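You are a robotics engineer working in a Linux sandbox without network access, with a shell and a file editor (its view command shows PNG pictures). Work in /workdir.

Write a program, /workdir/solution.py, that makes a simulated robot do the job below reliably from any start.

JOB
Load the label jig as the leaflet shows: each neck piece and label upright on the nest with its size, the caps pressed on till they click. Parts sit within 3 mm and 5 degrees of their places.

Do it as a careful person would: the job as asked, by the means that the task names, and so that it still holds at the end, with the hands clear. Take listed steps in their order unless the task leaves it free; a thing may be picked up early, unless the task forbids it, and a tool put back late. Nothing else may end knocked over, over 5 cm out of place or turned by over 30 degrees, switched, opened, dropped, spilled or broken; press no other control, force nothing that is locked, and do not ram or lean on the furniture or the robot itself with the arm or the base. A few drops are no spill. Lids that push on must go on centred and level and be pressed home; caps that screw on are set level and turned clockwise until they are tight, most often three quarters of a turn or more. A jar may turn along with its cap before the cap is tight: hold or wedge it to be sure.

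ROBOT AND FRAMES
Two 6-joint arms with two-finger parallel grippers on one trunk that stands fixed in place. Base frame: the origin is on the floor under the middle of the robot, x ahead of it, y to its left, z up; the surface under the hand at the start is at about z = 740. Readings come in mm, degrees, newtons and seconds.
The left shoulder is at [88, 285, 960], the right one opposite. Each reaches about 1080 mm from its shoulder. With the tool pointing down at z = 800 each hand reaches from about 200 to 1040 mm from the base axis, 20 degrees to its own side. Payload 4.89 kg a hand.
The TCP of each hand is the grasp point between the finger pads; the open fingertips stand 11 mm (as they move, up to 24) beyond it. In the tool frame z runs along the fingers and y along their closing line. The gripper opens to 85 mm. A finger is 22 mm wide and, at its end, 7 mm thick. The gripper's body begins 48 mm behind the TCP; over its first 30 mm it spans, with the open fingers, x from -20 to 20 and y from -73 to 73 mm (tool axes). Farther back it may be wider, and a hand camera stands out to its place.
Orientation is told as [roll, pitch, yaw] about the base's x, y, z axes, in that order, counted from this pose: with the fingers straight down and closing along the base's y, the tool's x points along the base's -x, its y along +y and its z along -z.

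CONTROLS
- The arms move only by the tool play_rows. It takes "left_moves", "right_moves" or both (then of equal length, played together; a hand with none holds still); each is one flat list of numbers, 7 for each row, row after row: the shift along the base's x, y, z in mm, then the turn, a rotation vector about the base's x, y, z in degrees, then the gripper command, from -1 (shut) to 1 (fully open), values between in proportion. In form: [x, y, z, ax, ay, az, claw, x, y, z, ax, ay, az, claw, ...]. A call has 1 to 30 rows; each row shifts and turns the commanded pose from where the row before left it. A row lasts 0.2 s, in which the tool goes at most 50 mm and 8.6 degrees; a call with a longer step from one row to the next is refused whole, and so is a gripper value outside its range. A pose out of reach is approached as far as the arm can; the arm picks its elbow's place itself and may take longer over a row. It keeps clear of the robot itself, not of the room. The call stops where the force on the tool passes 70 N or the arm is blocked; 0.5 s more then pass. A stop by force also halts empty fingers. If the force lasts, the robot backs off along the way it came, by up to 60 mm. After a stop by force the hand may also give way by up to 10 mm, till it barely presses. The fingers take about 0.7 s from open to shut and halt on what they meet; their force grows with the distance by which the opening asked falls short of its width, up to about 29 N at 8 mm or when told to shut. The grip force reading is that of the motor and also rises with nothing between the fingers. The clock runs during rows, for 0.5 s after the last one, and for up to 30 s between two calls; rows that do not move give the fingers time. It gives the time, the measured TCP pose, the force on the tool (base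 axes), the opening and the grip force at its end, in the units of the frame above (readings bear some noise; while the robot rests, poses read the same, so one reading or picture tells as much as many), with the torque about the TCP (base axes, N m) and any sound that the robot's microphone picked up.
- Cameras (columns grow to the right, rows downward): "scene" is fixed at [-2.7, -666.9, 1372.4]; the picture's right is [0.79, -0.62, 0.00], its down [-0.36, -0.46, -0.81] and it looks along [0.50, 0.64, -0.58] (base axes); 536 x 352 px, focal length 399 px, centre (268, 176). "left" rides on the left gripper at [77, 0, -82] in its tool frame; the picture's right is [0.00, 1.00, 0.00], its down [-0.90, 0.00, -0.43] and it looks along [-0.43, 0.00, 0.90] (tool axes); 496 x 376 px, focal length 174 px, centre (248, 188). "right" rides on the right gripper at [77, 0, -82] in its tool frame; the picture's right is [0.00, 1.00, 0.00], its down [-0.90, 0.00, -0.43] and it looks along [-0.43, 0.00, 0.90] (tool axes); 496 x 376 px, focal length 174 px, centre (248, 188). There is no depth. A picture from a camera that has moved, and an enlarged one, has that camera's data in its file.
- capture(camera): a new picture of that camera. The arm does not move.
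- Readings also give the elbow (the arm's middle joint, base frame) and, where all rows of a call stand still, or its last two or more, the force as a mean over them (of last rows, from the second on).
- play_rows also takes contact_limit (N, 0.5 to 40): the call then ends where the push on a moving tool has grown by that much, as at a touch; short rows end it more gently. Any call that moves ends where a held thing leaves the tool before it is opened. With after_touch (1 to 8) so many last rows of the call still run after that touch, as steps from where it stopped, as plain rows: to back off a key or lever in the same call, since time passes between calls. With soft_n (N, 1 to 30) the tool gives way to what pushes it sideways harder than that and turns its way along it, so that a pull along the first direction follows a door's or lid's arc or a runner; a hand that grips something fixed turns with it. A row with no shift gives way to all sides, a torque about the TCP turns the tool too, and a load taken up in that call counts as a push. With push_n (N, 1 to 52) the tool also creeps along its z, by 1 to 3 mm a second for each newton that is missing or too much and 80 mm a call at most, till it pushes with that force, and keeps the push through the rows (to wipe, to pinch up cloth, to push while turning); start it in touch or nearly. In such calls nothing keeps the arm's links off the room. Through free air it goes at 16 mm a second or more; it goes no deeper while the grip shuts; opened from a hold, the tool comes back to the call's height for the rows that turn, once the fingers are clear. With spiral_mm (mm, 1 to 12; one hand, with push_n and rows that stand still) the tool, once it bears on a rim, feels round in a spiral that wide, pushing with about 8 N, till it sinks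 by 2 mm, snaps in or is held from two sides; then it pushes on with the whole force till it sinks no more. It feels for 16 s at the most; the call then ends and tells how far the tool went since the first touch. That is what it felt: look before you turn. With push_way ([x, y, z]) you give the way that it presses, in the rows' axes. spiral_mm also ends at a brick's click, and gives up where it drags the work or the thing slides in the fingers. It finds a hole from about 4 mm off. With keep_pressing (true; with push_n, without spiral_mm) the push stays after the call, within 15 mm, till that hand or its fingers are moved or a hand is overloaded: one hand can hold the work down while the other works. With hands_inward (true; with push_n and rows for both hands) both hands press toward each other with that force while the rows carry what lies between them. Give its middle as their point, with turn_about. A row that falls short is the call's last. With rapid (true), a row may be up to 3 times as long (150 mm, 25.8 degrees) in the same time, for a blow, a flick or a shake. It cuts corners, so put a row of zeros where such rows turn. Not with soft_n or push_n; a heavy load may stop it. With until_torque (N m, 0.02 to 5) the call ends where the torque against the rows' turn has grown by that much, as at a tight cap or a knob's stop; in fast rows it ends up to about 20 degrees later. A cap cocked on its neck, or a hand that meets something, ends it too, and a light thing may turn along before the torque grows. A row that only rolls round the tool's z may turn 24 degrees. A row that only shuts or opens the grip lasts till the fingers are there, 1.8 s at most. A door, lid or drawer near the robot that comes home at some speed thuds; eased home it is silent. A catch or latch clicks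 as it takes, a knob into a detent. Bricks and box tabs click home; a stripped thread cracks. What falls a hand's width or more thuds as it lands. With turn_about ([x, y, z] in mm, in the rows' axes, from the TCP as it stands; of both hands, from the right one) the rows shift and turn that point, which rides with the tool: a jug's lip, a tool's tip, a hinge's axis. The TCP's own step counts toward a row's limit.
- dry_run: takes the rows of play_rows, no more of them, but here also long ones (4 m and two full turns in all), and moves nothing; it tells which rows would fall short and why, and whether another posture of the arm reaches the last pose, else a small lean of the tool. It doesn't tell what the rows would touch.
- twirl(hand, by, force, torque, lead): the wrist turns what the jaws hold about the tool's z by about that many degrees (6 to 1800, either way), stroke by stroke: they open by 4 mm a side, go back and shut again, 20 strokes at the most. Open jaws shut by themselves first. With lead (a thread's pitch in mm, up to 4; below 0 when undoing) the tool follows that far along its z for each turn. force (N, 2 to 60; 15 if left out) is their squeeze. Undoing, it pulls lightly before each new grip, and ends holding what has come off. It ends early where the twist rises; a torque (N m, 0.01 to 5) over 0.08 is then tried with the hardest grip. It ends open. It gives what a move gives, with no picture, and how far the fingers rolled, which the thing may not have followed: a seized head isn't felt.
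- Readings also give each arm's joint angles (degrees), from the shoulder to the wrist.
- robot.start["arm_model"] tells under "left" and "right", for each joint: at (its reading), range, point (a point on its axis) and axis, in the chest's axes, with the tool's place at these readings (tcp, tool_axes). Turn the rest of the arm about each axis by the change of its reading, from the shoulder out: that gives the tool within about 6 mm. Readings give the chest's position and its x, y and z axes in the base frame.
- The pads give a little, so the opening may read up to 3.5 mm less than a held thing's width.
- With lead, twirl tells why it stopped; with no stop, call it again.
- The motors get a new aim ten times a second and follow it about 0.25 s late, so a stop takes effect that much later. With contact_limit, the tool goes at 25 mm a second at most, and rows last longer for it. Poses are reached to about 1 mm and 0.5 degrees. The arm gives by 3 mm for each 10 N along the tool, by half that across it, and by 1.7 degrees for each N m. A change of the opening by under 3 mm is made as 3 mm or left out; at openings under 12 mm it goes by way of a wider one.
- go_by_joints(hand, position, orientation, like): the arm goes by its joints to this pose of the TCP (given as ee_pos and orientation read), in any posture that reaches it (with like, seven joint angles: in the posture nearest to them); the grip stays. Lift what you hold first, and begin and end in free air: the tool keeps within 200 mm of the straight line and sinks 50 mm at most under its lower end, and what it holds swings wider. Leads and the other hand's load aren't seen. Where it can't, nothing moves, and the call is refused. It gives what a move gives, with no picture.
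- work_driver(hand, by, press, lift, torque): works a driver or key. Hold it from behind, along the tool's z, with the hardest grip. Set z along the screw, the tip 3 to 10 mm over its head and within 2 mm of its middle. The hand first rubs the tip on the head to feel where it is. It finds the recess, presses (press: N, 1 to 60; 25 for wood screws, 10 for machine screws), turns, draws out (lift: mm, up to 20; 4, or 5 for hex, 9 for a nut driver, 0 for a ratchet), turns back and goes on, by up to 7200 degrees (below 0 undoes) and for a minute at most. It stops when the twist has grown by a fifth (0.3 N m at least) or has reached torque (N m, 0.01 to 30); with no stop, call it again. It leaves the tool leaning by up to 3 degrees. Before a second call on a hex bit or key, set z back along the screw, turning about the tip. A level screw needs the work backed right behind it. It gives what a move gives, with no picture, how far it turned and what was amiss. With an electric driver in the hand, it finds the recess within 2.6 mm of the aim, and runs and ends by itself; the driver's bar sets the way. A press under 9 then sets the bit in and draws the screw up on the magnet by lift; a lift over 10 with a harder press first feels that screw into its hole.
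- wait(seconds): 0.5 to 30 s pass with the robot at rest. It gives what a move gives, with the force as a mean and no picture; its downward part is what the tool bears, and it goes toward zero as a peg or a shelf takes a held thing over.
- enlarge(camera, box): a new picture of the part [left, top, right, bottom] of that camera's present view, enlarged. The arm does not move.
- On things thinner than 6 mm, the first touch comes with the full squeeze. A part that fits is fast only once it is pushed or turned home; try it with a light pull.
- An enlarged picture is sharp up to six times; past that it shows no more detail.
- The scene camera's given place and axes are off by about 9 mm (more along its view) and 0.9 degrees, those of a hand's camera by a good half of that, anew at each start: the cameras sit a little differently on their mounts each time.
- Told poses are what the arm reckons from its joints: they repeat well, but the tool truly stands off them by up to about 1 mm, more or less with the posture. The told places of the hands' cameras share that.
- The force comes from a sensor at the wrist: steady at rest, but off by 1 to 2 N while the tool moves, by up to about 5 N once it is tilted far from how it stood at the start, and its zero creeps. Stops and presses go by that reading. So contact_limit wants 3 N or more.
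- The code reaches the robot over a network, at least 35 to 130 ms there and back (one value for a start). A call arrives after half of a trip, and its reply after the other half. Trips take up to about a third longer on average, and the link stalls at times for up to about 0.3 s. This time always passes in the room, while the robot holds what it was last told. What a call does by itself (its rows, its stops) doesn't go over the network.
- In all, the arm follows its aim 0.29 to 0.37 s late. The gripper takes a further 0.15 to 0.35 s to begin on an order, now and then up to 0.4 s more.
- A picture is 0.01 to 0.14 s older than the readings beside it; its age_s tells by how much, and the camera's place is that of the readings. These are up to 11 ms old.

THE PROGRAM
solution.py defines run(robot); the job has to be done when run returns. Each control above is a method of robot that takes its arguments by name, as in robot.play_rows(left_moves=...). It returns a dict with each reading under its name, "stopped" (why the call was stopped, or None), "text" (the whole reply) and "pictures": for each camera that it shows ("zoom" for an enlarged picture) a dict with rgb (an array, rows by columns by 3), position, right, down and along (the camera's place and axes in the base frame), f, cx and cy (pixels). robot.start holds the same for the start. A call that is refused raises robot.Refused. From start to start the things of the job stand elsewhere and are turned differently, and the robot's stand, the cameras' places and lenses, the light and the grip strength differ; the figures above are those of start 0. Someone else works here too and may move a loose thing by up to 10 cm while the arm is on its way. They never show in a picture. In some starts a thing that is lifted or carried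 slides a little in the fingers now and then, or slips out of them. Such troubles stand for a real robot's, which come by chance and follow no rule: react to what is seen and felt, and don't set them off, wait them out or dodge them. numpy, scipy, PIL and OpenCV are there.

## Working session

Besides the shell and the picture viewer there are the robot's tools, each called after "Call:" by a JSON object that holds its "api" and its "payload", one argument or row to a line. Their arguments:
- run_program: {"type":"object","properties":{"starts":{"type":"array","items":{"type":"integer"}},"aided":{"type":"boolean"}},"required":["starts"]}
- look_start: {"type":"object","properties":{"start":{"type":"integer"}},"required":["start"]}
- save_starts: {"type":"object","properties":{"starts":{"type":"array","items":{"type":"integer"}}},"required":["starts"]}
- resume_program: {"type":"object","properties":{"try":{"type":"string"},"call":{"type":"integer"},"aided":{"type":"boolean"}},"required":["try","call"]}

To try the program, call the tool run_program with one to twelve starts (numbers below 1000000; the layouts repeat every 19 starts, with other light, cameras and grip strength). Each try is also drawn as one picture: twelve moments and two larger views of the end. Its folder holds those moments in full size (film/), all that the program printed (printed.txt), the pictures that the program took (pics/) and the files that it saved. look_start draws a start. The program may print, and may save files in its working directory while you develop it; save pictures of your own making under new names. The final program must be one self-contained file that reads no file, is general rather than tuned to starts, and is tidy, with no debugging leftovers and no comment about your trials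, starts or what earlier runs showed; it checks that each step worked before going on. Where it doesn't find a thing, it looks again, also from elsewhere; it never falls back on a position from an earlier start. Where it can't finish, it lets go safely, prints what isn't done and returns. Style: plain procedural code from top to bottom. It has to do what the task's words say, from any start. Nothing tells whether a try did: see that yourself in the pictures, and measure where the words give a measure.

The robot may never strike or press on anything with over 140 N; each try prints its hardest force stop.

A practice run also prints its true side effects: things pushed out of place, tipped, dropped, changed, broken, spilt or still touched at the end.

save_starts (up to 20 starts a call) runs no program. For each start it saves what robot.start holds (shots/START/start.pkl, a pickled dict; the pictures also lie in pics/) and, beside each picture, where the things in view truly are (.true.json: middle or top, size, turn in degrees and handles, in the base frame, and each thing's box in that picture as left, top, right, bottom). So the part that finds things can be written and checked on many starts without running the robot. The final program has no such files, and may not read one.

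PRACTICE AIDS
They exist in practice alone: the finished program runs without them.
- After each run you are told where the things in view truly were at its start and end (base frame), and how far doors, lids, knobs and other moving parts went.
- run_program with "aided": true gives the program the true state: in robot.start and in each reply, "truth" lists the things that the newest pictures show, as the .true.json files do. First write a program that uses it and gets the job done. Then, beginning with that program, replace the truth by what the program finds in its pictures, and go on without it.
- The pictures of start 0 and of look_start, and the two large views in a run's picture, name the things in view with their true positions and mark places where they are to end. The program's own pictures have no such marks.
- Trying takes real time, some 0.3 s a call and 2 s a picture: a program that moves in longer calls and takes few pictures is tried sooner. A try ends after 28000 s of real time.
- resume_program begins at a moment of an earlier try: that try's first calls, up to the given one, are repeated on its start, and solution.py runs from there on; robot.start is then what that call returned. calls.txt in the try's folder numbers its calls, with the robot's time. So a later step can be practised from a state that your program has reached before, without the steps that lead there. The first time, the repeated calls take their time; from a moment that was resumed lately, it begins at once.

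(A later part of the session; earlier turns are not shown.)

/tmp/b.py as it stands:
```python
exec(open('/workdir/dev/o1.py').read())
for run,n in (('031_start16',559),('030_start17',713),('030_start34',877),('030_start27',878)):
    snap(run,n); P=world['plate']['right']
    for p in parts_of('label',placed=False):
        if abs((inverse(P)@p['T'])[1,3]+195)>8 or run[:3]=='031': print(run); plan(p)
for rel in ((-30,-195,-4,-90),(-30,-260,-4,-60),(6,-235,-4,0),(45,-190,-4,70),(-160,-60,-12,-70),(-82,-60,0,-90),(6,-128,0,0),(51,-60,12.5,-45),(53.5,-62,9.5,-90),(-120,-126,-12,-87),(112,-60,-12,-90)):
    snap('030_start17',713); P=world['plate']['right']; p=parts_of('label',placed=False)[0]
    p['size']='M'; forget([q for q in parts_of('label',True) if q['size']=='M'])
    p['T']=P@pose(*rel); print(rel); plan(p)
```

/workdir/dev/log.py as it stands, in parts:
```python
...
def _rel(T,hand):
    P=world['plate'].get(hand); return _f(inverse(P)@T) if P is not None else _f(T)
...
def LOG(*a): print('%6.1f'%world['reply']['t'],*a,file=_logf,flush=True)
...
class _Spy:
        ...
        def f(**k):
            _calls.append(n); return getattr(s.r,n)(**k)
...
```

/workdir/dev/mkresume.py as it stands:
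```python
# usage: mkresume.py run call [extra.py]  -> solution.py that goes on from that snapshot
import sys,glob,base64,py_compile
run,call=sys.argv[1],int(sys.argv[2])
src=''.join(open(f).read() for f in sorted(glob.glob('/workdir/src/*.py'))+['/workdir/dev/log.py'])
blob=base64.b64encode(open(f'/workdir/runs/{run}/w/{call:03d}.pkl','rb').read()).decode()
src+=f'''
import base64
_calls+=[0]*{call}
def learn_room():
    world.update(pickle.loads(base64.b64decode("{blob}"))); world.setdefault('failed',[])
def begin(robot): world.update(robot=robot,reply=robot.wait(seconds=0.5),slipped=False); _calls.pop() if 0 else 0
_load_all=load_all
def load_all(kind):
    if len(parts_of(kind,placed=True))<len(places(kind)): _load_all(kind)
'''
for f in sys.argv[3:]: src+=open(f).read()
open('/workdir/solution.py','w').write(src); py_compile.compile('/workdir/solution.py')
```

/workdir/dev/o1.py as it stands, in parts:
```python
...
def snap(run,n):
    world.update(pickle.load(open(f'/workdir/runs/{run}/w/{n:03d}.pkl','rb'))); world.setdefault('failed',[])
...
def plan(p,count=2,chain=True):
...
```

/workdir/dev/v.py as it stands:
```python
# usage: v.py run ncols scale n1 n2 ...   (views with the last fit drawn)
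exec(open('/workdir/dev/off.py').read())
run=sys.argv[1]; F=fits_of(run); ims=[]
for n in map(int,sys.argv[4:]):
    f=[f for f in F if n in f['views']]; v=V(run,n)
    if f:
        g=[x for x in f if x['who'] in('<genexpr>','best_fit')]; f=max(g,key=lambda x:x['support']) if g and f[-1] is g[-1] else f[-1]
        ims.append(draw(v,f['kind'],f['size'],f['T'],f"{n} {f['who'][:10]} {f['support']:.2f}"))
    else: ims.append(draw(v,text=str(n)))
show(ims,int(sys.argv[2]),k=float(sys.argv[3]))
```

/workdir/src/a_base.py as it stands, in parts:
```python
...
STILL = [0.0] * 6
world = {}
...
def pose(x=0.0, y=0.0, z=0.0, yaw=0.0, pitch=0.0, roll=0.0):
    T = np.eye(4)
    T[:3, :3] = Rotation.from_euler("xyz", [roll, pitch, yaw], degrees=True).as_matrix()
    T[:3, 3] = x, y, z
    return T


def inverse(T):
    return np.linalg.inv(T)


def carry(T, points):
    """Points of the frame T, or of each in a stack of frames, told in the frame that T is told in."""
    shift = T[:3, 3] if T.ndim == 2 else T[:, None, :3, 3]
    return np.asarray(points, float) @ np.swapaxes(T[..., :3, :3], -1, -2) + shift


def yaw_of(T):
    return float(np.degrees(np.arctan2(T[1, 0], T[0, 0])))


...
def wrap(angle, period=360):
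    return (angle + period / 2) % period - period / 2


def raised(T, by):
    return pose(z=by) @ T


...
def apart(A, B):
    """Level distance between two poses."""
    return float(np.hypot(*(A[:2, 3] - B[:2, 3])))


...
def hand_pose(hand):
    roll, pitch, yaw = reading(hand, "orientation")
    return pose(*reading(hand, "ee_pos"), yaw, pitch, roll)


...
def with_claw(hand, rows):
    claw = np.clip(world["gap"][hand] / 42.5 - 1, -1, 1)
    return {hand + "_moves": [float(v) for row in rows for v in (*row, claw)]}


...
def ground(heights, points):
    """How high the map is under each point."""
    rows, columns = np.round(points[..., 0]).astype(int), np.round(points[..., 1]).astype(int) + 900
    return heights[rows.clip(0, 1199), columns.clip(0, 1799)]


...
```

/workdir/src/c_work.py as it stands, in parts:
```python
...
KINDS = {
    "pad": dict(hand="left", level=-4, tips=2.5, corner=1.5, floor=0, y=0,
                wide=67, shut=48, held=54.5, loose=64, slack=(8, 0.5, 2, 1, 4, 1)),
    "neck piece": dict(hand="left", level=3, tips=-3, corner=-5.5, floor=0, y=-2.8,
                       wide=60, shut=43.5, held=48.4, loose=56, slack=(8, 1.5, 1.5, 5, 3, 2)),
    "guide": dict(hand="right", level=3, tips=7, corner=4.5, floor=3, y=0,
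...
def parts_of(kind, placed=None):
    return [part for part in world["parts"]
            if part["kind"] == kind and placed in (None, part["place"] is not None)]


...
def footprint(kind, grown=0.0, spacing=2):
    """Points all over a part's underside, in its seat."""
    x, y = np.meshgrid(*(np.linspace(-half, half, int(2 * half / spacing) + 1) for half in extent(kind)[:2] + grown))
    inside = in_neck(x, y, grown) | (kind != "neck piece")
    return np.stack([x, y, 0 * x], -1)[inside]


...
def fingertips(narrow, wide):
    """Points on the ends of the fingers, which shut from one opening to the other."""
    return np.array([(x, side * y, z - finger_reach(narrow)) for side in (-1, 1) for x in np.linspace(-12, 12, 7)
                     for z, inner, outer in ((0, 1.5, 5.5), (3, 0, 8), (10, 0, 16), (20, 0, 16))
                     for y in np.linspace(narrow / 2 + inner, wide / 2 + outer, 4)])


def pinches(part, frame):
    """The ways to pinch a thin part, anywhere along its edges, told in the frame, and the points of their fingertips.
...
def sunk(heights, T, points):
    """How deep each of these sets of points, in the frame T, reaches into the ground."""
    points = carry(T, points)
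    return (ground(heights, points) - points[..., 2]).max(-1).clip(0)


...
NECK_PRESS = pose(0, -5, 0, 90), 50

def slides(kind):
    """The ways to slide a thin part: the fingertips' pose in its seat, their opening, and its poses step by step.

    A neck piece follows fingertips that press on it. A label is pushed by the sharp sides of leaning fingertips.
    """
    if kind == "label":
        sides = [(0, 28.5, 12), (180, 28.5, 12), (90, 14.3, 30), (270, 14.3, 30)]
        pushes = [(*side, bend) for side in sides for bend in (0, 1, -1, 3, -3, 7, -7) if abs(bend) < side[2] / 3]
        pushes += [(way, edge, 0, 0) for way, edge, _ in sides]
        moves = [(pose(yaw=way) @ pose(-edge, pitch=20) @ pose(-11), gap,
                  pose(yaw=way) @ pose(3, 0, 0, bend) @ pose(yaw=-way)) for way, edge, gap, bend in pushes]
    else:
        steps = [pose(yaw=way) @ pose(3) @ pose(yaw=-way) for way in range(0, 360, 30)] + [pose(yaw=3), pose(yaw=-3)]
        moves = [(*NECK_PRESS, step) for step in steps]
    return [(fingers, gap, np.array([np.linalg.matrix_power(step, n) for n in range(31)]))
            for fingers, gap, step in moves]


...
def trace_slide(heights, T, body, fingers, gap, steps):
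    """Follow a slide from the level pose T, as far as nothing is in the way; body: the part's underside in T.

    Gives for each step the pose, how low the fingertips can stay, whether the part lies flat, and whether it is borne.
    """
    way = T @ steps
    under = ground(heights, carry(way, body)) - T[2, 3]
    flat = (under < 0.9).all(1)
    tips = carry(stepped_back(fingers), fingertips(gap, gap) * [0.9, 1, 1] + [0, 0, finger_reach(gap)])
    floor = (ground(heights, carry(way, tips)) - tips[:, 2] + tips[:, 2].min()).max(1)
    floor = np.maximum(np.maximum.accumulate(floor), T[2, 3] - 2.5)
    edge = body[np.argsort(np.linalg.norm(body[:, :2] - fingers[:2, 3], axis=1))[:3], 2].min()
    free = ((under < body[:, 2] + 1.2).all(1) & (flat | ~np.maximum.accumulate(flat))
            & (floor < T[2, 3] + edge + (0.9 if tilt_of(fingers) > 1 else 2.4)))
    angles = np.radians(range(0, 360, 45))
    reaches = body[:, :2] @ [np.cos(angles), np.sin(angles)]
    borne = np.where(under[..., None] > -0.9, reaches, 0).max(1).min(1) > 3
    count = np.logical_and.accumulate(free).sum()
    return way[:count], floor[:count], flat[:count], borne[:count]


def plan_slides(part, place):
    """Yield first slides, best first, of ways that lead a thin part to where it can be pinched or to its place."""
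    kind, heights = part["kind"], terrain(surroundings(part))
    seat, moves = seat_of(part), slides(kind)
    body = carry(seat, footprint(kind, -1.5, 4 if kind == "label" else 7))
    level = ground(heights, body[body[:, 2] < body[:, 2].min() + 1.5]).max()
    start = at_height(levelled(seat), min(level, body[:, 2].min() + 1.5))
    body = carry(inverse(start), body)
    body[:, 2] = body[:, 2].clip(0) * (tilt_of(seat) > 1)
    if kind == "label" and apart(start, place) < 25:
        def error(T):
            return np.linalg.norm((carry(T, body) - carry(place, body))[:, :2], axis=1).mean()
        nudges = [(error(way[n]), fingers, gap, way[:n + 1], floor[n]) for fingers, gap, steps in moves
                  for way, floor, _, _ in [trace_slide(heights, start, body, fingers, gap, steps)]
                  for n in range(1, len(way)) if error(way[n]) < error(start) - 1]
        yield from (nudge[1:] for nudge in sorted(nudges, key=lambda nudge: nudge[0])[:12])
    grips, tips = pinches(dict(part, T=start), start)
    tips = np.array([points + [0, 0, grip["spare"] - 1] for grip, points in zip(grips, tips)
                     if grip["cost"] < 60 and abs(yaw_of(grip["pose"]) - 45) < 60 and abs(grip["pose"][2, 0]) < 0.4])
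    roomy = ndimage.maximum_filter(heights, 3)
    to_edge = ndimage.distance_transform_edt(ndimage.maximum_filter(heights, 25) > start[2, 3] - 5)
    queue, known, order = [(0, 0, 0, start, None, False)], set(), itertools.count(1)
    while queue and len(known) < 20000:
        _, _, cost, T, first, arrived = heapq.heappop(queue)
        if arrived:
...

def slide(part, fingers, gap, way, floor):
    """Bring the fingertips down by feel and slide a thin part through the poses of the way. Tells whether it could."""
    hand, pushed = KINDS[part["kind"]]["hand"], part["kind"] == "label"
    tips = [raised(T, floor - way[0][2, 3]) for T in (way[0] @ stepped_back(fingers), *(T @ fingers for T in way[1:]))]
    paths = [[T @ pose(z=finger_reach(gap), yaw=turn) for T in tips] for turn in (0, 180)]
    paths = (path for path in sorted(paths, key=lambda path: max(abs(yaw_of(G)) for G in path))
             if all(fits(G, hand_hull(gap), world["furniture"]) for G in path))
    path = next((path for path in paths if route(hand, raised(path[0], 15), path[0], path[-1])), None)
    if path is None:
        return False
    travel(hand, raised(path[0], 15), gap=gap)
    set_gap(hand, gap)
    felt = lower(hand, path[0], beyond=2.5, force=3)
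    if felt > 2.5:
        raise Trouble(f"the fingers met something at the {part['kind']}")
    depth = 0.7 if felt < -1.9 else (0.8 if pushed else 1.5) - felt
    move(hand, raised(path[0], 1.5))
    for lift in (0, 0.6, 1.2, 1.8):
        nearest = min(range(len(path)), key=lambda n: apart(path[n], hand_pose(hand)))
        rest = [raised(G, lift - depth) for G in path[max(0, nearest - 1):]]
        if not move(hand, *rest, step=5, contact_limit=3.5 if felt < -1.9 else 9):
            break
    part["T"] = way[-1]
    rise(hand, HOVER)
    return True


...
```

```bash
cd /workdir && python3 - <<'EOF'
s=open('src/c_work.py').read()
a=s.index('    grips, tips = pinches(dict(part, T=start), start)'); b=s.index('def slide(')
new='''    yield from search_slides(dict(part, T=start), heights, body, moves)


def search_slides(part, heights, body, moves):
    """Yield the first slides of the shortest ways that leave a part so far over an edge that it can be pinched."""
    start = part["T"]
    costs, tips = map(np.array, zip(*((grip["cost"], points[::3] + [0, 0, grip["spare"] - 1])
                                      for grip, points in zip(*pinches(part, start))
                                      if grip["cost"] < 60 and abs(yaw_of(grip["pose"]) - 45) < 60)))
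    roomy = ndimage.maximum_filter(heights, 3)
    to_edge = ndimage.distance_transform_edt(ndimage.maximum_filter(heights, 25) > start[2, 3] - 5)
    queue, known, order = [(0, 0, 0, start, None, False)], set(), itertools.count(1)
    while queue and len(known) < 20000:
        _, _, cost, T, first, arrived = heapq.heappop(queue)
        if arrived:
            yield first
            continue
        for fingers, gap, steps in moves:
            way, floor, flat, borne = trace_slide(heights, T, body * [1, 1, first is None], fingers, gap, steps)
            for n in range(1, len(way)):
                cell, turned = tuple(np.round([*way[n][:2, 3] / 3, yaw_of(way[n]) / 6])), n * abs(yaw_of(steps[1]))
                if flat[n] and not borne[n] or turned > 60:
                    break
                if flat[n] and cell not in known:
                    known.add(cell)
                    overhangs = (ground(heights, carry(way[n], body)) < T[2, 3] - 3).mean() > 0.15
                    free = costs[sunk(roomy, way[n], tips) == 0] if overhangs else []
                    if len(free) or n % 4 == 0 or n == len(way) - 1:
                        spent = cost + 30 + n + turned / 3
                        rank = spent + min(free, default=55 + 1.2 * ground(to_edge, way[n][:3, 3]))
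                        opening = first or (fingers, gap, way[:n + 1], floor[n])
                        heapq.heappush(queue, (rank, next(order), spent, way[n], opening, len(free) > 0))


'''
s=s[:a]+new+s[b:]
s=s.replace('.max(1).min(1) > 3\n','.max(1).min(1) > 5.5\n')
open('src/c_work.py','w').write(s)
EOF
timeout 570 python3 /tmp/b.py | cut -c1-130 | sed -n '12,60p'; python3 dev/mkresume.py 031_start16 535
```

```text
(-30, -195, -4, -90)
   M -30.0 -195.0 -4.0 -90.0 -0.0 0.0 pinches 0 
      slide 0.6s fingers 38.8 -0.0 3.8 180.0 20.0 0.0 12 -> -30.0 -171.0 -4.0 -90.0 -0.0 0.0 floor -4.0
   M -30.0 -171.0 -4.0 -90.0 -0.0 0.0 pinches 7 cost 55 pose -25.0 0.0 20.7 -0.0 -30.0 0.0 wide 37.0 held 28.1 tips -4.3
(-30, -260, -4, -60)
   M -30.0 -260.0 -4.0 -60.0 -0.0 0.0 pinches 0 
      slide 1.2s fingers 0.0 24.6 3.8 -90.0 20.0 0.0 30 -> -107.9 -305.0 -4.0 -60.0 -0.0 0.0 floor -4.0
   M -107.9 -305.0 -4.0 -60.0 -0.0 0.0 pinches 0 
      slide 0.6s fingers 38.8 -0.0 3.8 180.0 20.0 0.0 12 -> -170.3 -241.5 -4.0 -30.0 -0.0 0.0 floor -4.0
   M -170.3 -241.5 -4.0 -30.0 -0.0 0.0 pinches 0 
      slide 0.6s fingers 38.8 -0.0 3.8 180.0 20.0 0.0 12 -> -192.8 -233.6 -4.0 -6.0 -0.0 0.0 floor -4.0
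   M -192.8 -233.6 -4.0 -6.0 -0.0 0.0 pinches 56 cost 31 pose -27.0 0.0 19.6 -0.0 -0.0 0.0 wide 37.0 held 28.1 tips -4.3
(6, -235, -4, 0)
   M 6.0 -235.0 -4.0 0.0 -0.0 0.0 pinches 0 
      slide 0.9s fingers 38.8 -0.0 3.8 180.0 20.0 0.0 12 -> -84.0 -235.0 -4.0 -0.0 -0.0 0.0 floor -4.0
   M -84.0 -235.0 -4.0 -0.0 -0.0 0.0 pinches 0 
      slide 0.7s fingers 38.8 -0.0 3.8 180.0 20.0 0.0 12 -> -174.0 -235.0 -4.0 -0.0 -0.0 0.0 floor -4.0
   M -174.0 -235.0 -4.0 -0.0 -0.0 0.0 pinches 0 
      slide 0.6s fingers 38.8 -0.0 3.8 180.0 20.0 0.0 12 -> -192.0 -235.0 -4.0 -0.0 -0.0 0.0 floor -4.0
   M -192.0 -235.0 -4.0 -0.0 -0.0 0.0 pinches 63 cost 24 pose -24.0 0.0 19.6 0.0 -0.0 0.0 wide 37.0 held 28.1 tips -4.3
(45, -190, -4, 70)
   M 45.0 -190.0 -4.0 70.0 -0.0 0.0 pinches 0 
      slide 0.6s fingers -38.8 0.0 3.8 0.0 20.0 0.0 12 -> 49.0 -169.5 -4.0 91.0 -0.0 0.0 floor -4.0
   M 49.0 -169.5 -4.0 91.0 -0.0 0.0 pinches 6 cost 69 pose 21.8 0.0 21.1 -0.0 20.0 0.0 wide 37.0 held 28.1 tips -4.3
(-160, -60, -12, -70)
   M -160.0 -60.0 -12.0 -70.0 -0.0 0.0 pinches 0 
      slide 0.7s fingers 0.0 24.6 3.8 -90.0 20.0 0.0 30 -> -227.7 -84.6 -12.0 -70.0 -0.0 0.0 floor -12.0
   M -227.7 -84.6 -12.0 -70.0 -0.0 0.0 pinches 0 
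      slide 0.6s fingers 0.0 24.6 3.8 -90.0 20.0 0.0 30 -> -243.0 -98.0 -12.0 -21.0 -0.0 0.0 floor -12.0
   M -243.0 -98.0 -12.0 -21.0 -0.0 0.0 pinches 46 cost 29 pose -27.0 -0.0 19.6 -0.0 -0.0 0.0 wide 37.0 held 28.1 tips -4.3
(-82, -60, 0, -90)
   M -82.0 -60.0 0.0 -90.0 -0.0 0.0 pinches 0 
      NO PLAN 0.7s
(6, -128, 0, 0)
   M 6.0 -128.0 0.0 0.0 -0.0 0.0 pinches 0 
      NO PLAN 0.6s
(51, -60, 12.5, -45)
   M 51.0 -60.0 12.5 -45.0 -0.0 0.0 pinches 0 
      slide 0.1s fingers -0.0 -24.6 3.8 90.0 20.0 0.0 30 -> 55.5 -56.0 11.9 -59.0 -0.0 0.0 floor 11.9
   M 55.5 -56.0 11.9 -59.0 -0.0 0.0 pinches 0 
      slide 0.1s fingers 0.0 24.6 3.8 -90.0 20.0 0.0 30 -> 47.3 -59.7 11.9 -80.0 -0.0 0.0 floor 11.9
   M 47.3 -59.7 11.9 -80.0 -0.0 0.0 pinches 0 
      slide 0.1s fingers -0.0 -24.6 3.8 90.0 20.0 0.0 30 -> 50.3 -59.2 11.9 -87.0 -0.0 0.0 floor 11.9
   M 50.3 -59.2 8.9 -87.0 -0.0 0.0 pinches 0 
(53.5, -62, 9.5, -90)
   M 53.5 -62.0 9.5 -90.0 -0.0 0.0 pinches 0 
      NO PLAN 0.7s
(-120, -126, -12, -87)
   M -120.0 -126.0 -12.0 -87.0 -0.0 0.0 pinches 0 
```

```bash
cd /workdir && sed -i 's/angles = np.radians(range(0, 360, 45))/angles = np.radians(range(0, 360, 10))/' src/c_work.py && python3 dev/mkresume.py 031_start16 535 && grep -n "call 535" runs/031_start16/log.txt | head -2
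```

```text
39: 517.0 == load_one label call 535
40: 517.0 survey label call 535
```

Call:
{"api": "resume_program", "payload": {
  "try": "031_start16",
  "call": 535
}}

```text
start 16: the program ran to its end; ended at 557 s after 38 calls; force stops 0; side effects: none; picture: runs/033_start16/film.png
truly, at the start (base frame, mm): label jig plate middle [445.0, -100.0, 757.0], turned -90.0 degrees; silicone pad middle [368.0, 264.0, 752.0], turned -90.0 degrees; small neck piece middle [535.0, 127.0, 756.0], turned -90.0 degrees; small neck label middle [379.0, -294.0, 755.0], turned -90.0 degrees; silicone pad middle [368.0, 126.0, 752.0], turned -90.0 degrees; medium neck piece middle [452.0, 127.0, 756.0], turned -90.0 degrees; medium neck label middle [519.0, -294.0, 755.0], turned -90.0 degrees; large neck piece middle [535.0, 263.0, 756.0], turned -90.0 degrees; large neck label middle [309.0, -294.0, 755.0], turned -90.0 degrees; silicone pad middle [282.0, 126.0, 752.0], turned -90.0 degrees; extra large neck piece middle [452.0, 263.0, 756.0], turned -90.0 degrees; extra large neck label middle [449.0, -294.0, 755.0], turned -90.0 degrees; window guide middle [404.0, -422.0, 765.0], turned 0.0 degrees; window guide middle [403.0, -497.0, 765.0], turned 0.0 degrees; clamp cap middle [591.0, -392.0, 748.0], turned -122.0 degrees; clamp cap middle [395.0, -357.0, 756.0], turned 180.0 degrees
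truly, at the end (base frame, mm): label jig plate middle [445.0, -100.0, 757.0], turned -90.0 degrees; silicone pad middle [497.0, -40.0, 756.0], turned -90.0 degrees; small neck piece middle [498.0, -41.0, 761.0], turned -90.0 degrees; small neck label middle [497.0, -40.0, 762.0], turned -91.0 degrees; silicone pad middle [497.0, -160.0, 756.0], turned -90.0 degrees; medium neck piece middle [498.0, -159.0, 761.0], turned -90.0 degrees; medium neck label middle [497.0, -160.0, 762.0], turned -90.0 degrees; silicone pad middle [407.0, -39.0, 756.0], turned 90.0 degrees; large neck piece middle [407.0, -39.0, 761.0], turned -90.0 degrees; large neck label middle [406.0, -39.0, 762.0], turned -91.0 degrees; silicone pad middle [407.0, -159.0, 756.0], turned -90.0 degrees; extra large neck piece middle [407.0, -160.0, 761.0], turned -90.0 degrees; extra large neck label middle [406.0, -160.0, 762.0], turned -90.0 degrees; window guide middle [497.0, -100.0, 772.0], turned -90.0 degrees; window guide middle [406.0, -100.0, 772.0], turned -90.0 degrees; clamp cap middle [406.0, -224.0, 773.0], turned -122.0 degrees
The jig is loaded.
```

```bash
cd /workdir && cat runs/033_start16/log.txt | cut -c1-190 | grep -v "best\|recognise" | head -50
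```

```text
 522.5 == load_one label call 538
 522.5 survey label call 538
 525.9 == load_one label call 544
 525.9 take ('label', 'L') call 544
 531.1    fit look_again [4] label L | -136.1 -193.5 2.8 -90.2 0.0 0.4 | d -0.3 -0.6 -0.2 0.0 -0.0 0.2 | s 1.00
 534.3    lower -136.1 -193.5 22.6 89.8 -0.0 0.0 -> 0.0 err 0.4 -1.2 0.0 0.0 -0.2 0.2 [0.5, 1.1, 0.1] [-0.17, 0.06, 0.02] 
 535.8    gap 25.0 28.0 16.5
 536.9 put ('label', 'L') 2 call 551
 536.9 bring_label ('label', 'L') call 552
 542.0    fit measure_in_hand [6] label L | -39.3 58.9 23.1 -90.9 -0.9 0.6 | d 0.6 -0.2 0.8 -0.9 -0.8 0.5 | s 0.74
 544.0    lower -39.7 60.4 36.5 89.4 -0.4 -0.1 -> -0.5 err 0.9 -0.3 -0.5 0.0 -0.1 0.2 [1.2, 1.1, 0.6] [-0.12, 0.14, 0.03] stopped in row 6 (right hand):
 545.7    gap 31.200000000000003 31.1 0.0
 547.4    gap 34.0 33.9 0.0
 548.7 confirm ('label', 'L') 2 call 560
 548.7    fit confirm [7] label L | -38.5 61.0 9.4 -91.4 0.0 0.1 | d -1.0 0.5 -0.1 -1.4 0.0 0.1 | s 1.00
 552.3 confirm ('label', 'S') 0 call 565
 552.3    fit confirm [9] label S | 51.7 59.8 9.4 -90.7 0.2 -0.2 | d 0.2 0.7 -0.1 -0.7 0.2 -0.2 | s 1.00
 552.3 confirm ('label', 'XL') 3 call 566
 552.3    fit confirm [10] label XL | -38.5 -60.5 9.3 -90.3 0.2 0.1 | d 0.5 0.5 -0.2 -0.3 0.2 0.1 | s 1.00
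 552.3 confirm ('label', 'M') 1 call 567
 552.3    fit confirm [11] label M | 52.5 -60.0 9.6 -89.8 -0.0 0.0 | d -0.0 1.5 0.1 0.2 -0.0 0.0 | s 1.00
 552.3 confirm ('label', 'L') 2 call 568
 552.3    fit confirm [12] label L | -38.4 60.7 9.4 -91.4 -0.1 0.1 | d -0.7 0.6 -0.1 -1.4 -0.1 0.1 | s 1.00
 557.0 end {'right': (array([-2.3,  2.1, -0.8,  0.2,  0.1, -0.2]), '446.0 -99.3 752.4 0.1 -0.0 0.0'), 'left': (array([-3.7,  2.1, 12.1,  0.5,  0.3,  0.1]), '445.1 -100.1 752.2 -0.0 0.0 0.0')
```

```bash
cd /workdir
cat > dev/drop.py <<'EOF'

# dev only: open the own gripper during a carry, to practise the recovery
_rng=np.random.default_rng(SEED); _dropped={}
_play2=play
def play(hand,rows,**o):
    import sys
    p=world['held']
    who=[sys._getframe(i).f_code.co_name for i in range(1,4)]
    if p is not None and p['kind'] in DROP and _dropped.get((p['kind'],p['size']),0)<DROP[p['kind']] and (o.get('rapid') or 'travel' in who and p['kind']!='label' and len(rows)>3):
        _dropped[p['kind'],p['size']]=_dropped.get((p['kind'],p['size']),0)+1
        n=int(_rng.integers(0,max(1,len(rows)-2))); keep=world['gap'][hand]
        a=with_claw(hand,rows[:n]); world['gap'][hand]=p['grip']['held']+8; b=with_claw(hand,(rows[n:]+[STILL]*3)[:3])
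        world['reply']=world['robot'].play_rows(**{hand+'_moves':(a[hand+'_moves']+b[hand+'_moves'])[:210]},**o)
        world['slipped']=True; LOG('DROP',p['kind'],p['size'],n,'of',len(rows),_rel(hand_pose(hand)@p['in_hand'],hand)); return 'dropped'
    return _play2(hand,rows,**o)
EOF
mk(){ echo "SEED=$1; DROP=$2" > /tmp/seed.py; shift; shift; python3 dev/mkresume.py "$@" /tmp/seed.py dev/drop.py; }; declare -f mk > dev/mk.sh; mk 1 "{'label':1}" 030_start23 489
```

```text
(no output)
```

Call:
{"api": "resume_program", "payload": {
  "try": "030_start23",
  "call": 489
}}

```text
start 23: the program ran to its end; ended at 778 s after 418 calls; force stops 0; side effects: none; picture: runs/034_start23/film.png
truly, at the start (base frame, mm): label jig plate middle [495.0, -100.0, 757.0], turned -90.0 degrees; silicone pad middle [418.0, 264.0, 752.0], turned -90.0 degrees; small neck piece middle [585.0, 127.0, 756.0], turned -90.0 degrees; small neck label middle [435.0, -297.0, 755.0], turned -90.0 degrees; silicone pad middle [418.0, 126.0, 752.0], turned -90.0 degrees; medium neck piece middle [502.0, 127.0, 756.0], turned -90.0 degrees; medium neck label middle [575.0, -297.0, 755.0], turned -90.0 degrees; silicone pad middle [332.0, 264.0, 752.0], turned -90.0 degrees; large neck piece middle [585.0, 263.0, 756.0], turned -90.0 degrees; large neck label middle [365.0, -297.0, 755.0], turned -90.0 degrees; silicone pad middle [332.0, 126.0, 752.0], turned -90.0 degrees; extra large neck piece middle [502.0, 263.0, 756.0], turned -90.0 degrees; extra large neck label middle [505.0, -297.0, 755.0], turned -90.0 degrees; window guide middle [460.0, -425.0, 765.0], turned 0.0 degrees; window guide middle [460.0, -500.0, 765.0], turned 0.0 degrees; clamp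 cap middle [623.0, -343.0, 756.0], turned -10.0 degrees
truly, at the end (base frame, mm): label jig plate middle [495.0, -100.0, 757.0], turned -90.0 degrees; silicone pad middle [547.0, -40.0, 756.0], turned -90.0 degrees; small neck piece middle [547.0, -40.0, 761.0], turned -90.0 degrees; small neck label middle [546.0, -40.0, 762.0], turned -89.0 degrees; silicone pad middle [547.0, -160.0, 756.0], turned -90.0 degrees; medium neck piece middle [546.0, -159.0, 761.0], turned -90.0 degrees; medium neck label middle [546.0, -159.0, 762.0], turned -88.0 degrees; silicone pad middle [457.0, -39.0, 756.0], turned -90.0 degrees; large neck piece middle [456.0, -39.0, 761.0], turned -90.0 degrees; large neck label middle [455.0, -39.0, 764.0], turned -95.0 degrees; silicone pad middle [457.0, -160.0, 756.0], turned -90.0 degrees; extra large neck piece middle [456.0, -160.0, 761.0], turned -91.0 degrees; extra large neck label middle [500.0, -256.0, 746.0], turned 0.0 degrees; window guide middle [546.0, -99.0, 772.0], turned 90.0 degrees; window guide middle [456.0, -100.0, 772.0], turned 90.0 degrees; clamp cap middle [456.0, -224.0, 773.0], turned -10.0 degrees
Trying again: a label is not in the fingers.
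Trying again: a label is not in the fingers.
Trying again: a label is not in the fingers.
Trying again: a label is not in the fingers.
Trying again: the label lies where it can neither be pinched nor slid.
Trying again: the label lies where it can neither be pinched nor slid.
Trying again: the label lies where it can neither be pinched nor slid.
Trying again: the label lies where it can neither be pinched nor slid.
Trying again: the label lies where it can neither be pinched nor slid.
Trying again: the label lies where it can neither be pinched nor slid.
Trying again: the label lies where it can neither be pinched nor slid.
Trying again: the label lies where it can neither be pinched nor slid.
Trying again: the label lies where it can neither be pinched nor slid.
Stopped: not every label could be loaded.
Not done: labels.
```

```bash
cd /workdir && cat > dev/story.sh <<'EOF'
# usage: story.sh run : the recovery's story
grep -h "DROP\|TROUBLE\|left the tool\| slide \|take (\|fit confirm\|best \[.*,.*\]\|lower\| gap 2[0-9]\.\|gap [456].\.[0-9]* .* [1-9][0-9]\.\|measure_in" runs/$1*/log.txt | grep -v "TROUBLE put\|TROUBLE bring" | sed 's/err .*//; s/| d [^|]*|/|/' | cut -c1-170
EOF
sh dev/story.sh 034 | head -90
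```

```text
 451.7 take ('label', 'XL') call 492
 458.9    lower 10.2 -197.1 22.6 -90.0 -0.0 0.0 -> -0.4 
 460.7    gap 25.0 27.9 17.0
 464.8 DROP label XL 8 of 20 5.2 -60.0 23.1 -0.1 -0.1 -0.0
 488.7    best [10, 11, 12] label S | -59.9 -197.0 2.6 -90.0 -0.2 -0.0 | s 1.00
 488.7 take ('label', 'S') call 539
 496.0    lower -59.8 -196.6 22.6 -90.0 -0.0 0.0 -> 0.0 
 497.6    gap 25.0 27.9 17.8
 502.7 DROP label S 9 of 21 6.1 59.4 22.9 0.2 -0.0 0.2
 525.6    best [23, 24, 25] label S | 6.4 -19.7 12.9 -0.6 -0.2 -0.0 | s 0.98
 525.6 take ('label', 'S') call 587
 531.3    lower 7.0 -19.6 31.4 -0.6 -0.0 0.0 -> 0.2 
 533.0    gap 25.0 27.9 18.4
 537.4    fit measure_in_hand [28] label S | 50.9 61.5 23.2 -90.4 -0.7 0.2 | s 0.88
 539.2    lower 50.6 58.9 36.7 -89.7 1.0 -0.4 -> -0.5 
 543.6    fit confirm [29] label S | 51.2 59.7 9.7 -89.2 -0.3 0.1 | s 1.00
 550.7    best [30, 31, 32] label M | 80.0 -197.0 2.8 -89.9 0.0 -0.3 | s 1.00
 550.7 take ('label', 'M') call 616
 557.9    lower 80.1 -196.8 22.6 -90.0 -0.0 0.0 -> 1.1 
 559.6    gap 25.0 27.9 18.4
 564.8 DROP label M 12 of 18 51.3 -59.7 21.5 -45.2 0.0 0.3
 586.8    best [41, 42, 43] label M | 50.8 -60.5 12.8 -0.2 -0.0 -0.1 | s 0.98
 586.8 take ('label', 'M') call 662
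 594.0    lower 51.2 -60.6 32.7 -0.1 -0.0 0.0 -> -1.0 
 595.4    gap 25.0 27.9 8.9
 599.2    fit measure_in_hand [46] label M | 52.1 -60.3 22.1 -91.1 -0.3 -0.8 | s 0.83
 601.1    lower 50.5 -59.7 36.9 -88.6 0.5 1.0 -> -1.0 
 605.5    fit confirm [47] label M | 51.4 -59.0 9.6 -88.1 -0.3 -0.0 | s 1.00
 612.6    best [48, 49, 50] label L | -129.8 -196.9 2.7 -90.0 -0.0 0.1 | s 1.00
 612.6 take ('label', 'L') call 691
 619.9    lower -129.8 -197.0 22.6 90.0 -0.0 0.0 -> -0.3 
 621.3    gap 25.0 27.9 17.2
 627.4 DROP label L 18 of 21 -38.5 60.0 23.2 -90.3 -0.0 -0.2
 652.1    best [58, 59, 60] label L | -38.4 59.9 12.7 -119.9 -0.1 0.1 | s 0.98
 652.1 slide ('label', 'L') 30 call 736 fingers 0.0 24.6 3.8 -90.0 20.0 0.0 | -38.4 59.9 11.8 -119.9 -0.0 0.0 -> -43.8 62.6 11.8 -105.9 -0.0 0.0 floor 12.5
 658.2    lower -22.1 50.5 37.9 -29.9 -20.0 0.0 -> -2.5 
 668.8    best [61, 62, 63] label L | -45.1 63.1 12.6 -109.3 -0.1 -0.1 | s 1.00
 668.8 slide ('label', 'L') 30 call 757 fingers -0.0 -24.6 3.8 90.0 20.0 0.0 | -45.1 63.1 11.8 -109.3 -0.0 0.0 -> -39.3 61.5 11.8 -95.3 -0.0 0.0 floor 12.5
 674.9    lower -62.9 69.4 37.9 -19.3 20.0 0.0 -> -0.4 
 686.2    best [64, 65, 66] label L | -37.4 60.5 12.6 -98.5 -0.1 -0.1 | s 1.00
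 686.2 slide ('label', 'L') 30 call 778 fingers 0.0 24.6 3.8 -90.0 20.0 0.0 | -37.4 60.5 11.8 -98.5 -0.0 0.0 -> -40.3 61.0 11.8 -91.5 -0.0 0.0 floor 12.5
 692.0    lower -18.7 57.8 37.9 -8.5 -20.0 0.0 -> 0.1 
 700.9    best [67, 68, 69] label L | -40.4 60.8 11.0 -95.2 -0.1 -7.0 | s 1.00
 700.9 TROUBLE work_free the label lies where it can neither be pinched nor slid
 710.6    best [70, 71, 72] label L | -40.3 60.7 11.3 -95.2 -0.3 -7.1 | s 1.00
 710.6 TROUBLE work_free the label lies where it can neither be pinched nor slid
 720.1    best [73, 74, 75] label L | -40.3 61.0 11.3 -95.2 -0.1 -7.1 | s 1.00
 720.1 TROUBLE work_free the label lies where it can neither be pinched nor slid
 729.9    best [76, 77, 78] label L | -40.5 60.8 11.1 -95.2 -0.2 -7.1 | s 1.00
 729.9 TROUBLE work_free the label lies where it can neither be pinched nor slid
 738.1    best [79, 80, 81] label L | -40.4 60.8 11.1 -95.2 -0.0 -7.0 | s 1.00
 738.1 TROUBLE work_free the label lies where it can neither be pinched nor slid
 746.3    best [82, 83, 84] label L | -40.4 61.0 11.5 -95.2 0.0 -7.3 | s 0.97
 746.3 TROUBLE work_free the label lies where it can neither be pinched nor slid
 754.4    best [85, 86, 87] label L | -40.3 60.9 10.8 -95.2 -0.0 -6.8 | s 1.00
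 754.4 TROUBLE work_free the label lies where it can neither be pinched nor slid
 762.5    best [88, 89, 90] label L | -40.4 60.8 11.2 -95.2 -0.1 -7.0 | s 1.00
 762.5 TROUBLE work_free the label lies where it can neither be pinched nor slid
 770.7    best [91, 92, 93] label L | -40.4 60.9 11.2 -95.2 -0.2 -7.1 | s 1.00
 770.7 TROUBLE work_free the label lies where it can neither be pinched nor slid
```

```bash
cd /workdir && sed -n '6,32p' runs/034_start23/log.txt | cut -c1-150; python3 dev/v.py 034_start23 3 0.8 2 3 4 5 6 7
```

```text
 461.8 put ('label', 'XL') 3 call 499
 461.8 bring_label ('label', 'XL') call 500
 464.8 DROP label XL 8 of 20 5.2 -60.0 23.1 -0.1 -0.1 -0.0
 464.8 TROUBLE bring_label a label is not in the fingers
 464.8 TROUBLE put a label is not in the fingers
 464.8 let_go right call 502
 466.2    gap 42.0 42.0 0.0
 467.5 == load_one label call 504
 467.5 survey label call 504
 469.4    best [3] label None | 80.0 -197.1 2.8 90.1 -0.4 -0.0 | d -0.3 -0.1 -0.2 0.1 -0.4 -0.0 | s 0.99
 469.4    fit recognise [3] label M | 80.0 -197.1 2.8 -90.1 -0.3 0.1 | d 0.0 0.0 -0.1 -0.2 -0.7 0.0 | s 0.99
 469.4    best [4] label None | -60.1 -197.2 2.5 89.8 -1.3 0.1 | d -0.5 0.1 -0.5 -0.2 -1.3 0.1 | s 1.00
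 469.4    fit recognise [4] label S | -60.1 -197.0 2.9 -89.9 -0.4 0.2 | d -0.2 0.1 0.4 0.3 -1.7 0.3 | s 1.00
 469.4    best [5] label None | -129.9 -196.8 3.3 90.0 0.5 -0.0 | d -0.7 5.8 0.3 5.0 0.5 -0.0 | s 0.99
 469.4    fit recognise [5] label L | -130.1 -197.0 2.9 -90.0 -0.1 0.1 | d 0.2 -0.2 -0.3 0.0 0.4 0.1 | s 0.99
 481.0 examine ('label', 'S') call 527
 488.7    best [10, 11, 12] label S | -59.9 -197.0 2.6 -90.0 -0.2 -0.0 | d 0.1 0.2 -0.4 -0.0 0.2 -0.3 | s 1.00
 488.7 take ('label', 'S') call 539
 492.9    fit look_again [13] label S | -59.8 -196.6 3.0 -90.0 -0.2 -0.0 | d -0.4 0.1 -0.0 0.0 -0.0 -0.0 | s 1.00
 496.0    lower -59.8 -196.6 22.6 -90.0 -0.0 0.0 -> 0.0 err 0.1 1.0 0.0 0.1 -0.0 0.1 [-0.2, 0.2, 0.5] [-0.03, -0.01, 0.02] 
 497.6    gap 25.0 27.9 17.8
 498.7 put ('label', 'S') 0 call 546
 498.7 bring_label ('label', 'S') call 547
 502.7 DROP label S 9 of 21 6.1 59.4 22.9 0.2 -0.0 0.2
 502.7 TROUBLE bring_label a label is not in the fingers
 502.7 TROUBLE put a label is not in the fingers
 502.7 let_go right call 549
```

View /workdir/m1.png

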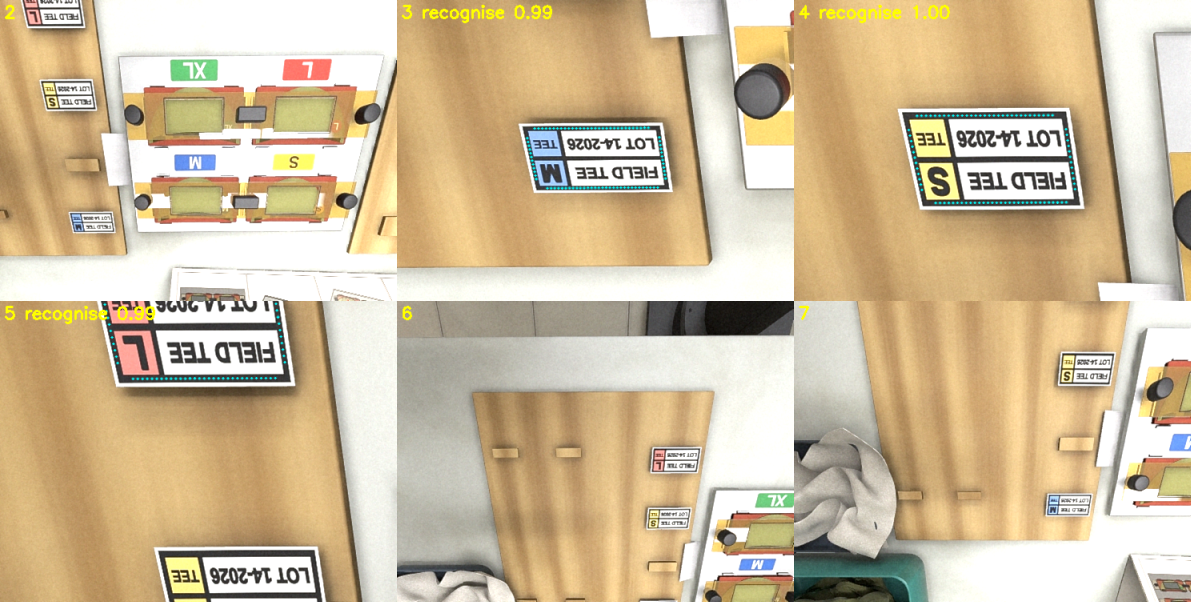

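```bash
cd /workdir && python3 - <<'EOF'
s=open('src/c_work.py').read()
s=s.replace('''        moves = [(pose(yaw=way) @ pose(-edge, pitch=20) @ pose(-11), gap,
                  pose(yaw=way) @ pose(3, 0, 0, bend) @ pose(yaw=-way)) for way, edge, gap, bend in pushes]
    else:
        steps = [pose(yaw=way) @ pose(3) @ pose(yaw=-way) for way in range(0, 360, 30)] + [pose(yaw=3), pose(yaw=-3)]
        moves = [(*NECK_PRESS, step) for step in steps]
''','''        moves = [(pusher(way, edge), gap, shifted(way, 3, bend)) for way, edge, gap, bend in pushes]
    else:
        steps = [shifted(way, 3) for way in range(0, 360, 30)] + [pose(yaw=3), pose(yaw=-3)]
        moves = [(*NECK_PRESS, step) for step in steps]
''')
s=s.replace('''def slides(kind):
''','''def shifted(way, by, turn=0.0):
    return pose(yaw=way) @ pose(by, yaw=turn - way)


def pusher(way, edge):
    """The pose of leaning fingertips whose sharp sides push an edge, so far from the middle, this way."""
    return pose(yaw=way) @ pose(-edge, pitch=20) @ pose(-11)


def slides(kind):
''')
s=s.replace("    A neck piece follows fingertips that press on it. A label is pushed by the sharp sides of leaning fingertips.\n","    A neck piece follows fingertips that press on it. A label has to be pushed by its edge.\n")
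a=s.index('    if kind == "label" and apart(start, place) < 25:'); b=s.index('    yield from search_slides(')
s=s[:a]+'''    if kind == "label" and apart(start, place) < 20 and abs(wrap(yaw_of(start) - yaw_of(place))) < 50:
        yield from window_slides(start, place, heights, body, moves)
'''+s[b:]
s=s.replace('''def search_slides(''','''def window_slides(start, place, heights, body, moves):
    """Yield slides that bring a label on the guide nearer to its window, or else sweep it off the window's rim."""
    def error(T):
        return np.linalg.norm((carry(T, body) - carry(place, body))[:, :2], axis=1).mean()

    nudges = [(error(way[n]), fingers, gap, way[:n + 1], floor[n]) for fingers, gap, steps in moves
              for way, floor, _, _ in [trace_slide(heights, start, body, fingers, gap, steps)]
              for n in range(1, len(way)) if error(way[n]) < error(start) - 2]
    yield from (nudge[1:] for nudge in sorted(nudges, key=lambda nudge: nudge[0])[:12])
    rim = raised(place, KINDS["label"]["floor"])
    outline = carry(inverse(rim) @ start, footprint("label"))
    sides = [(-carry(pose(yaw=-way), outline)[:, 0].min() - edge, way, edge, gap)
             for way, edge, gap in ((0, 28.5, 19), (180, 28.5, 19), (90, 14.3, 42), (270, 14.3, 42))]
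    out, way, edge, gap = max(sides)
    if out > 2 and start[2, 3] + body[:, 2].max() > rim[2, 3] - 1.5:
        yield pusher(way, edge), gap, [rim @ shifted(way, 0.5 - out), rim @ shifted(way, 1)], rim[2, 3]


def search_slides(''')
s=s.replace("outline = carry(inverse(rim) @ start","points = carry(inverse(rim) @ start").replace("pose(yaw=-way), outline)","pose(yaw=-way), points)")
open('src/c_work.py','w').write(s)
EOF
cat > /tmp/a.py <<'EOF'
exec(open('/workdir/dev/o1.py').read())
import os
print(sorted(int(f[:-4]) for f in os.listdir('runs/034_start23/w')))
for n in (757-12,778-12,799,812):
    try: snap('034_start23',n)
    except Exception as e: continue
    for p in parts_of('label',placed=False): print(n); plan(p)
EOF
python3 /tmp/a.py; grep "== load_one" runs/034_start23/log.txt | sed -n '7,14p'
```

```text
[492, 504, 551, 604, 628, 679, 703, 745, 766, 786, 799, 812, 825, 838, 851, 864, 877, 890]
745
   L -43.8 62.6 11.8 -105.9 -0.0 0.0 pinches 0 
      slide 0.1s fingers -0.0 -24.6 3.8 90.0 20.0 0.0 30 -> -38.0 61.3 11.8 -91.9 -0.0 0.0 floor 11.8
   L -38.0 61.3 8.8 -91.9 -0.0 0.0 pinches 0 
766
   L -39.3 61.5 11.8 -95.3 -0.0 0.0 pinches 0 
      NO PLAN 0.7s
799
   L -40.4 60.8 11.0 -95.2 -0.1 -7.0 pinches 0 
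      slide 0.0s fingers -0.0 -24.6 3.8 90.0 20.0 0.0 42 -> -38.0 60.0 12.5 -90.0 -0.0 0.0 floor 12.5
   L -38.0 60.0 8.8 -90.0 -0.0 0.0 pinches 0 
812
   L -40.3 60.7 11.3 -95.2 -0.3 -7.1 pinches 0 
      slide 0.0s fingers -0.0 -24.6 3.8 90.0 20.0 0.0 42 -> -38.0 60.0 12.5 -90.0 -0.0 0.0 floor 12.5
   L -38.0 60.0 8.8 -90.0 -0.0 0.0 pinches 0 
 630.1 == load_one label call 703
 663.5 == load_one label call 745
 680.6 == load_one label call 766
 695.7 == load_one label call 786
 703.7 == load_one label call 799
 713.3 == load_one label call 812
 722.9 == load_one label call 825
 732.7 == load_one label call 838
```

```bash
cd /workdir && python3 - <<'EOF'
s=open('src/c_work.py').read()
s=s.replace("yield from window_slides(start, place, heights, body, moves)","yield from window_slides(seat, start, place, heights, body, moves)")
s=s.replace("def window_slides(start, place,","def window_slides(seat, start, place,")
s=s.replace('points = carry(inverse(rim) @ start, footprint("label"))','points = carry(inverse(rim) @ seat, footprint("label"))')
s=s.replace("if out > 2 and start[2, 3] + body[:, 2].max() > rim[2, 3] - 1.5:","if out > 2 and points[:, 2].max() > -1.5:")
open('src/c_work.py','w').write(s)
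EOF
cat > dev/quit.py <<'EOF'

# dev only: give up at the first hopeless part
_wf=work_free
def work_free(part,place):
    try: return _wf(part,place)
    except Trouble:
        world['hopeless']=world.get('hopeless',0)+1
        if len(parts_of(part['kind'],placed=False))==1 and world['hopeless']>1: raise world['robot'].Refused('hopeless')
        raise
EOF
python3 dev/mkresume.py 034_start23 799 dev/quit.py
```

```text
(no output)
```

Call:
{"api": "resume_program", "payload": {
  "try": "034_start23",
  "call": 799
}}

```text
start 23: the program ran to its end; ended at 793 s after 114 calls; force stops 0; side effects: none; picture: runs/035_start23/film.png
truly, at the start (base frame, mm): label jig plate middle [495.0, -100.0, 757.0], turned -90.0 degrees; silicone pad middle [418.0, 264.0, 752.0], turned -90.0 degrees; small neck piece middle [585.0, 127.0, 756.0], turned -90.0 degrees; small neck label middle [435.0, -297.0, 755.0], turned -90.0 degrees; silicone pad middle [418.0, 126.0, 752.0], turned -90.0 degrees; medium neck piece middle [502.0, 127.0, 756.0], turned -90.0 degrees; medium neck label middle [575.0, -297.0, 755.0], turned -90.0 degrees; silicone pad middle [332.0, 264.0, 752.0], turned -90.0 degrees; large neck piece middle [585.0, 263.0, 756.0], turned -90.0 degrees; large neck label middle [365.0, -297.0, 755.0], turned -90.0 degrees; silicone pad middle [332.0, 126.0, 752.0], turned -90.0 degrees; extra large neck piece middle [502.0, 263.0, 756.0], turned -90.0 degrees; extra large neck label middle [505.0, -297.0, 755.0], turned -90.0 degrees; window guide middle [460.0, -425.0, 765.0], turned 0.0 degrees; window guide middle [460.0, -500.0, 765.0], turned 0.0 degrees; clamp cap middle [623.0, -343.0, 756.0], turned -10.0 degrees
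truly, at the end (base frame, mm): label jig plate middle [495.0, -100.0, 757.0], turned -90.0 degrees; silicone pad middle [547.0, -40.0, 756.0], turned -90.0 degrees; small neck piece middle [547.0, -40.0, 761.0], turned -90.0 degrees; small neck label middle [546.0, -40.0, 762.0], turned -89.0 degrees; silicone pad middle [547.0, -160.0, 756.0], turned -90.0 degrees; medium neck piece middle [546.0, -159.0, 761.0], turned -90.0 degrees; medium neck label middle [546.0, -159.0, 762.0], turned -88.0 degrees; silicone pad middle [457.0, -39.0, 756.0], turned -90.0 degrees; large neck piece middle [456.0, -39.0, 761.0], turned -90.0 degrees; large neck label middle [456.0, -39.0, 762.0], turned -92.0 degrees; silicone pad middle [457.0, -160.0, 756.0], turned -90.0 degrees; extra large neck piece middle [456.0, -160.0, 761.0], turned -91.0 degrees; extra large neck label middle [500.0, -256.0, 746.0], turned 0.0 degrees; window guide middle [546.0, -99.0, 772.0], turned 90.0 degrees; window guide middle [457.0, -100.0, 772.0], turned 90.0 degrees; clamp cap middle [456.0, -224.0, 773.0], turned -10.0 degrees
Trying again: there seems to be no room to grip the label.
Trying again: no loose label was found.
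Trying again: no loose label was found.
Stopped: not every label could be loaded.
Not done: labels.
```

```bash
cd /workdir && sh dev/story.sh 035 | head -30
```

```text
 713.2    best [1, 2, 3] label L | -40.2 60.9 10.9 -95.2 -0.3 -6.9 | s 1.00
 713.2 slide ('label', 'L') 42 call 815 fingers -0.0 -24.6 3.8 90.0 20.0 0.0 | -41.9 60.0 12.5 -90.0 -0.0 0.0 -> -38.0 60.0 12.5 -90.0 -0.0 0.0 floor 13.2
 719.6    lower -61.2 60.0 37.3 0.0 20.0 0.0 -> -0.6 
 730.5    best [4, 5, 6] label L | -38.8 60.5 9.7 -92.3 -0.2 -0.1 | s 1.00
 757.6 TROUBLE survey no loose label was found
 786.2 TROUBLE survey no loose label was found
```

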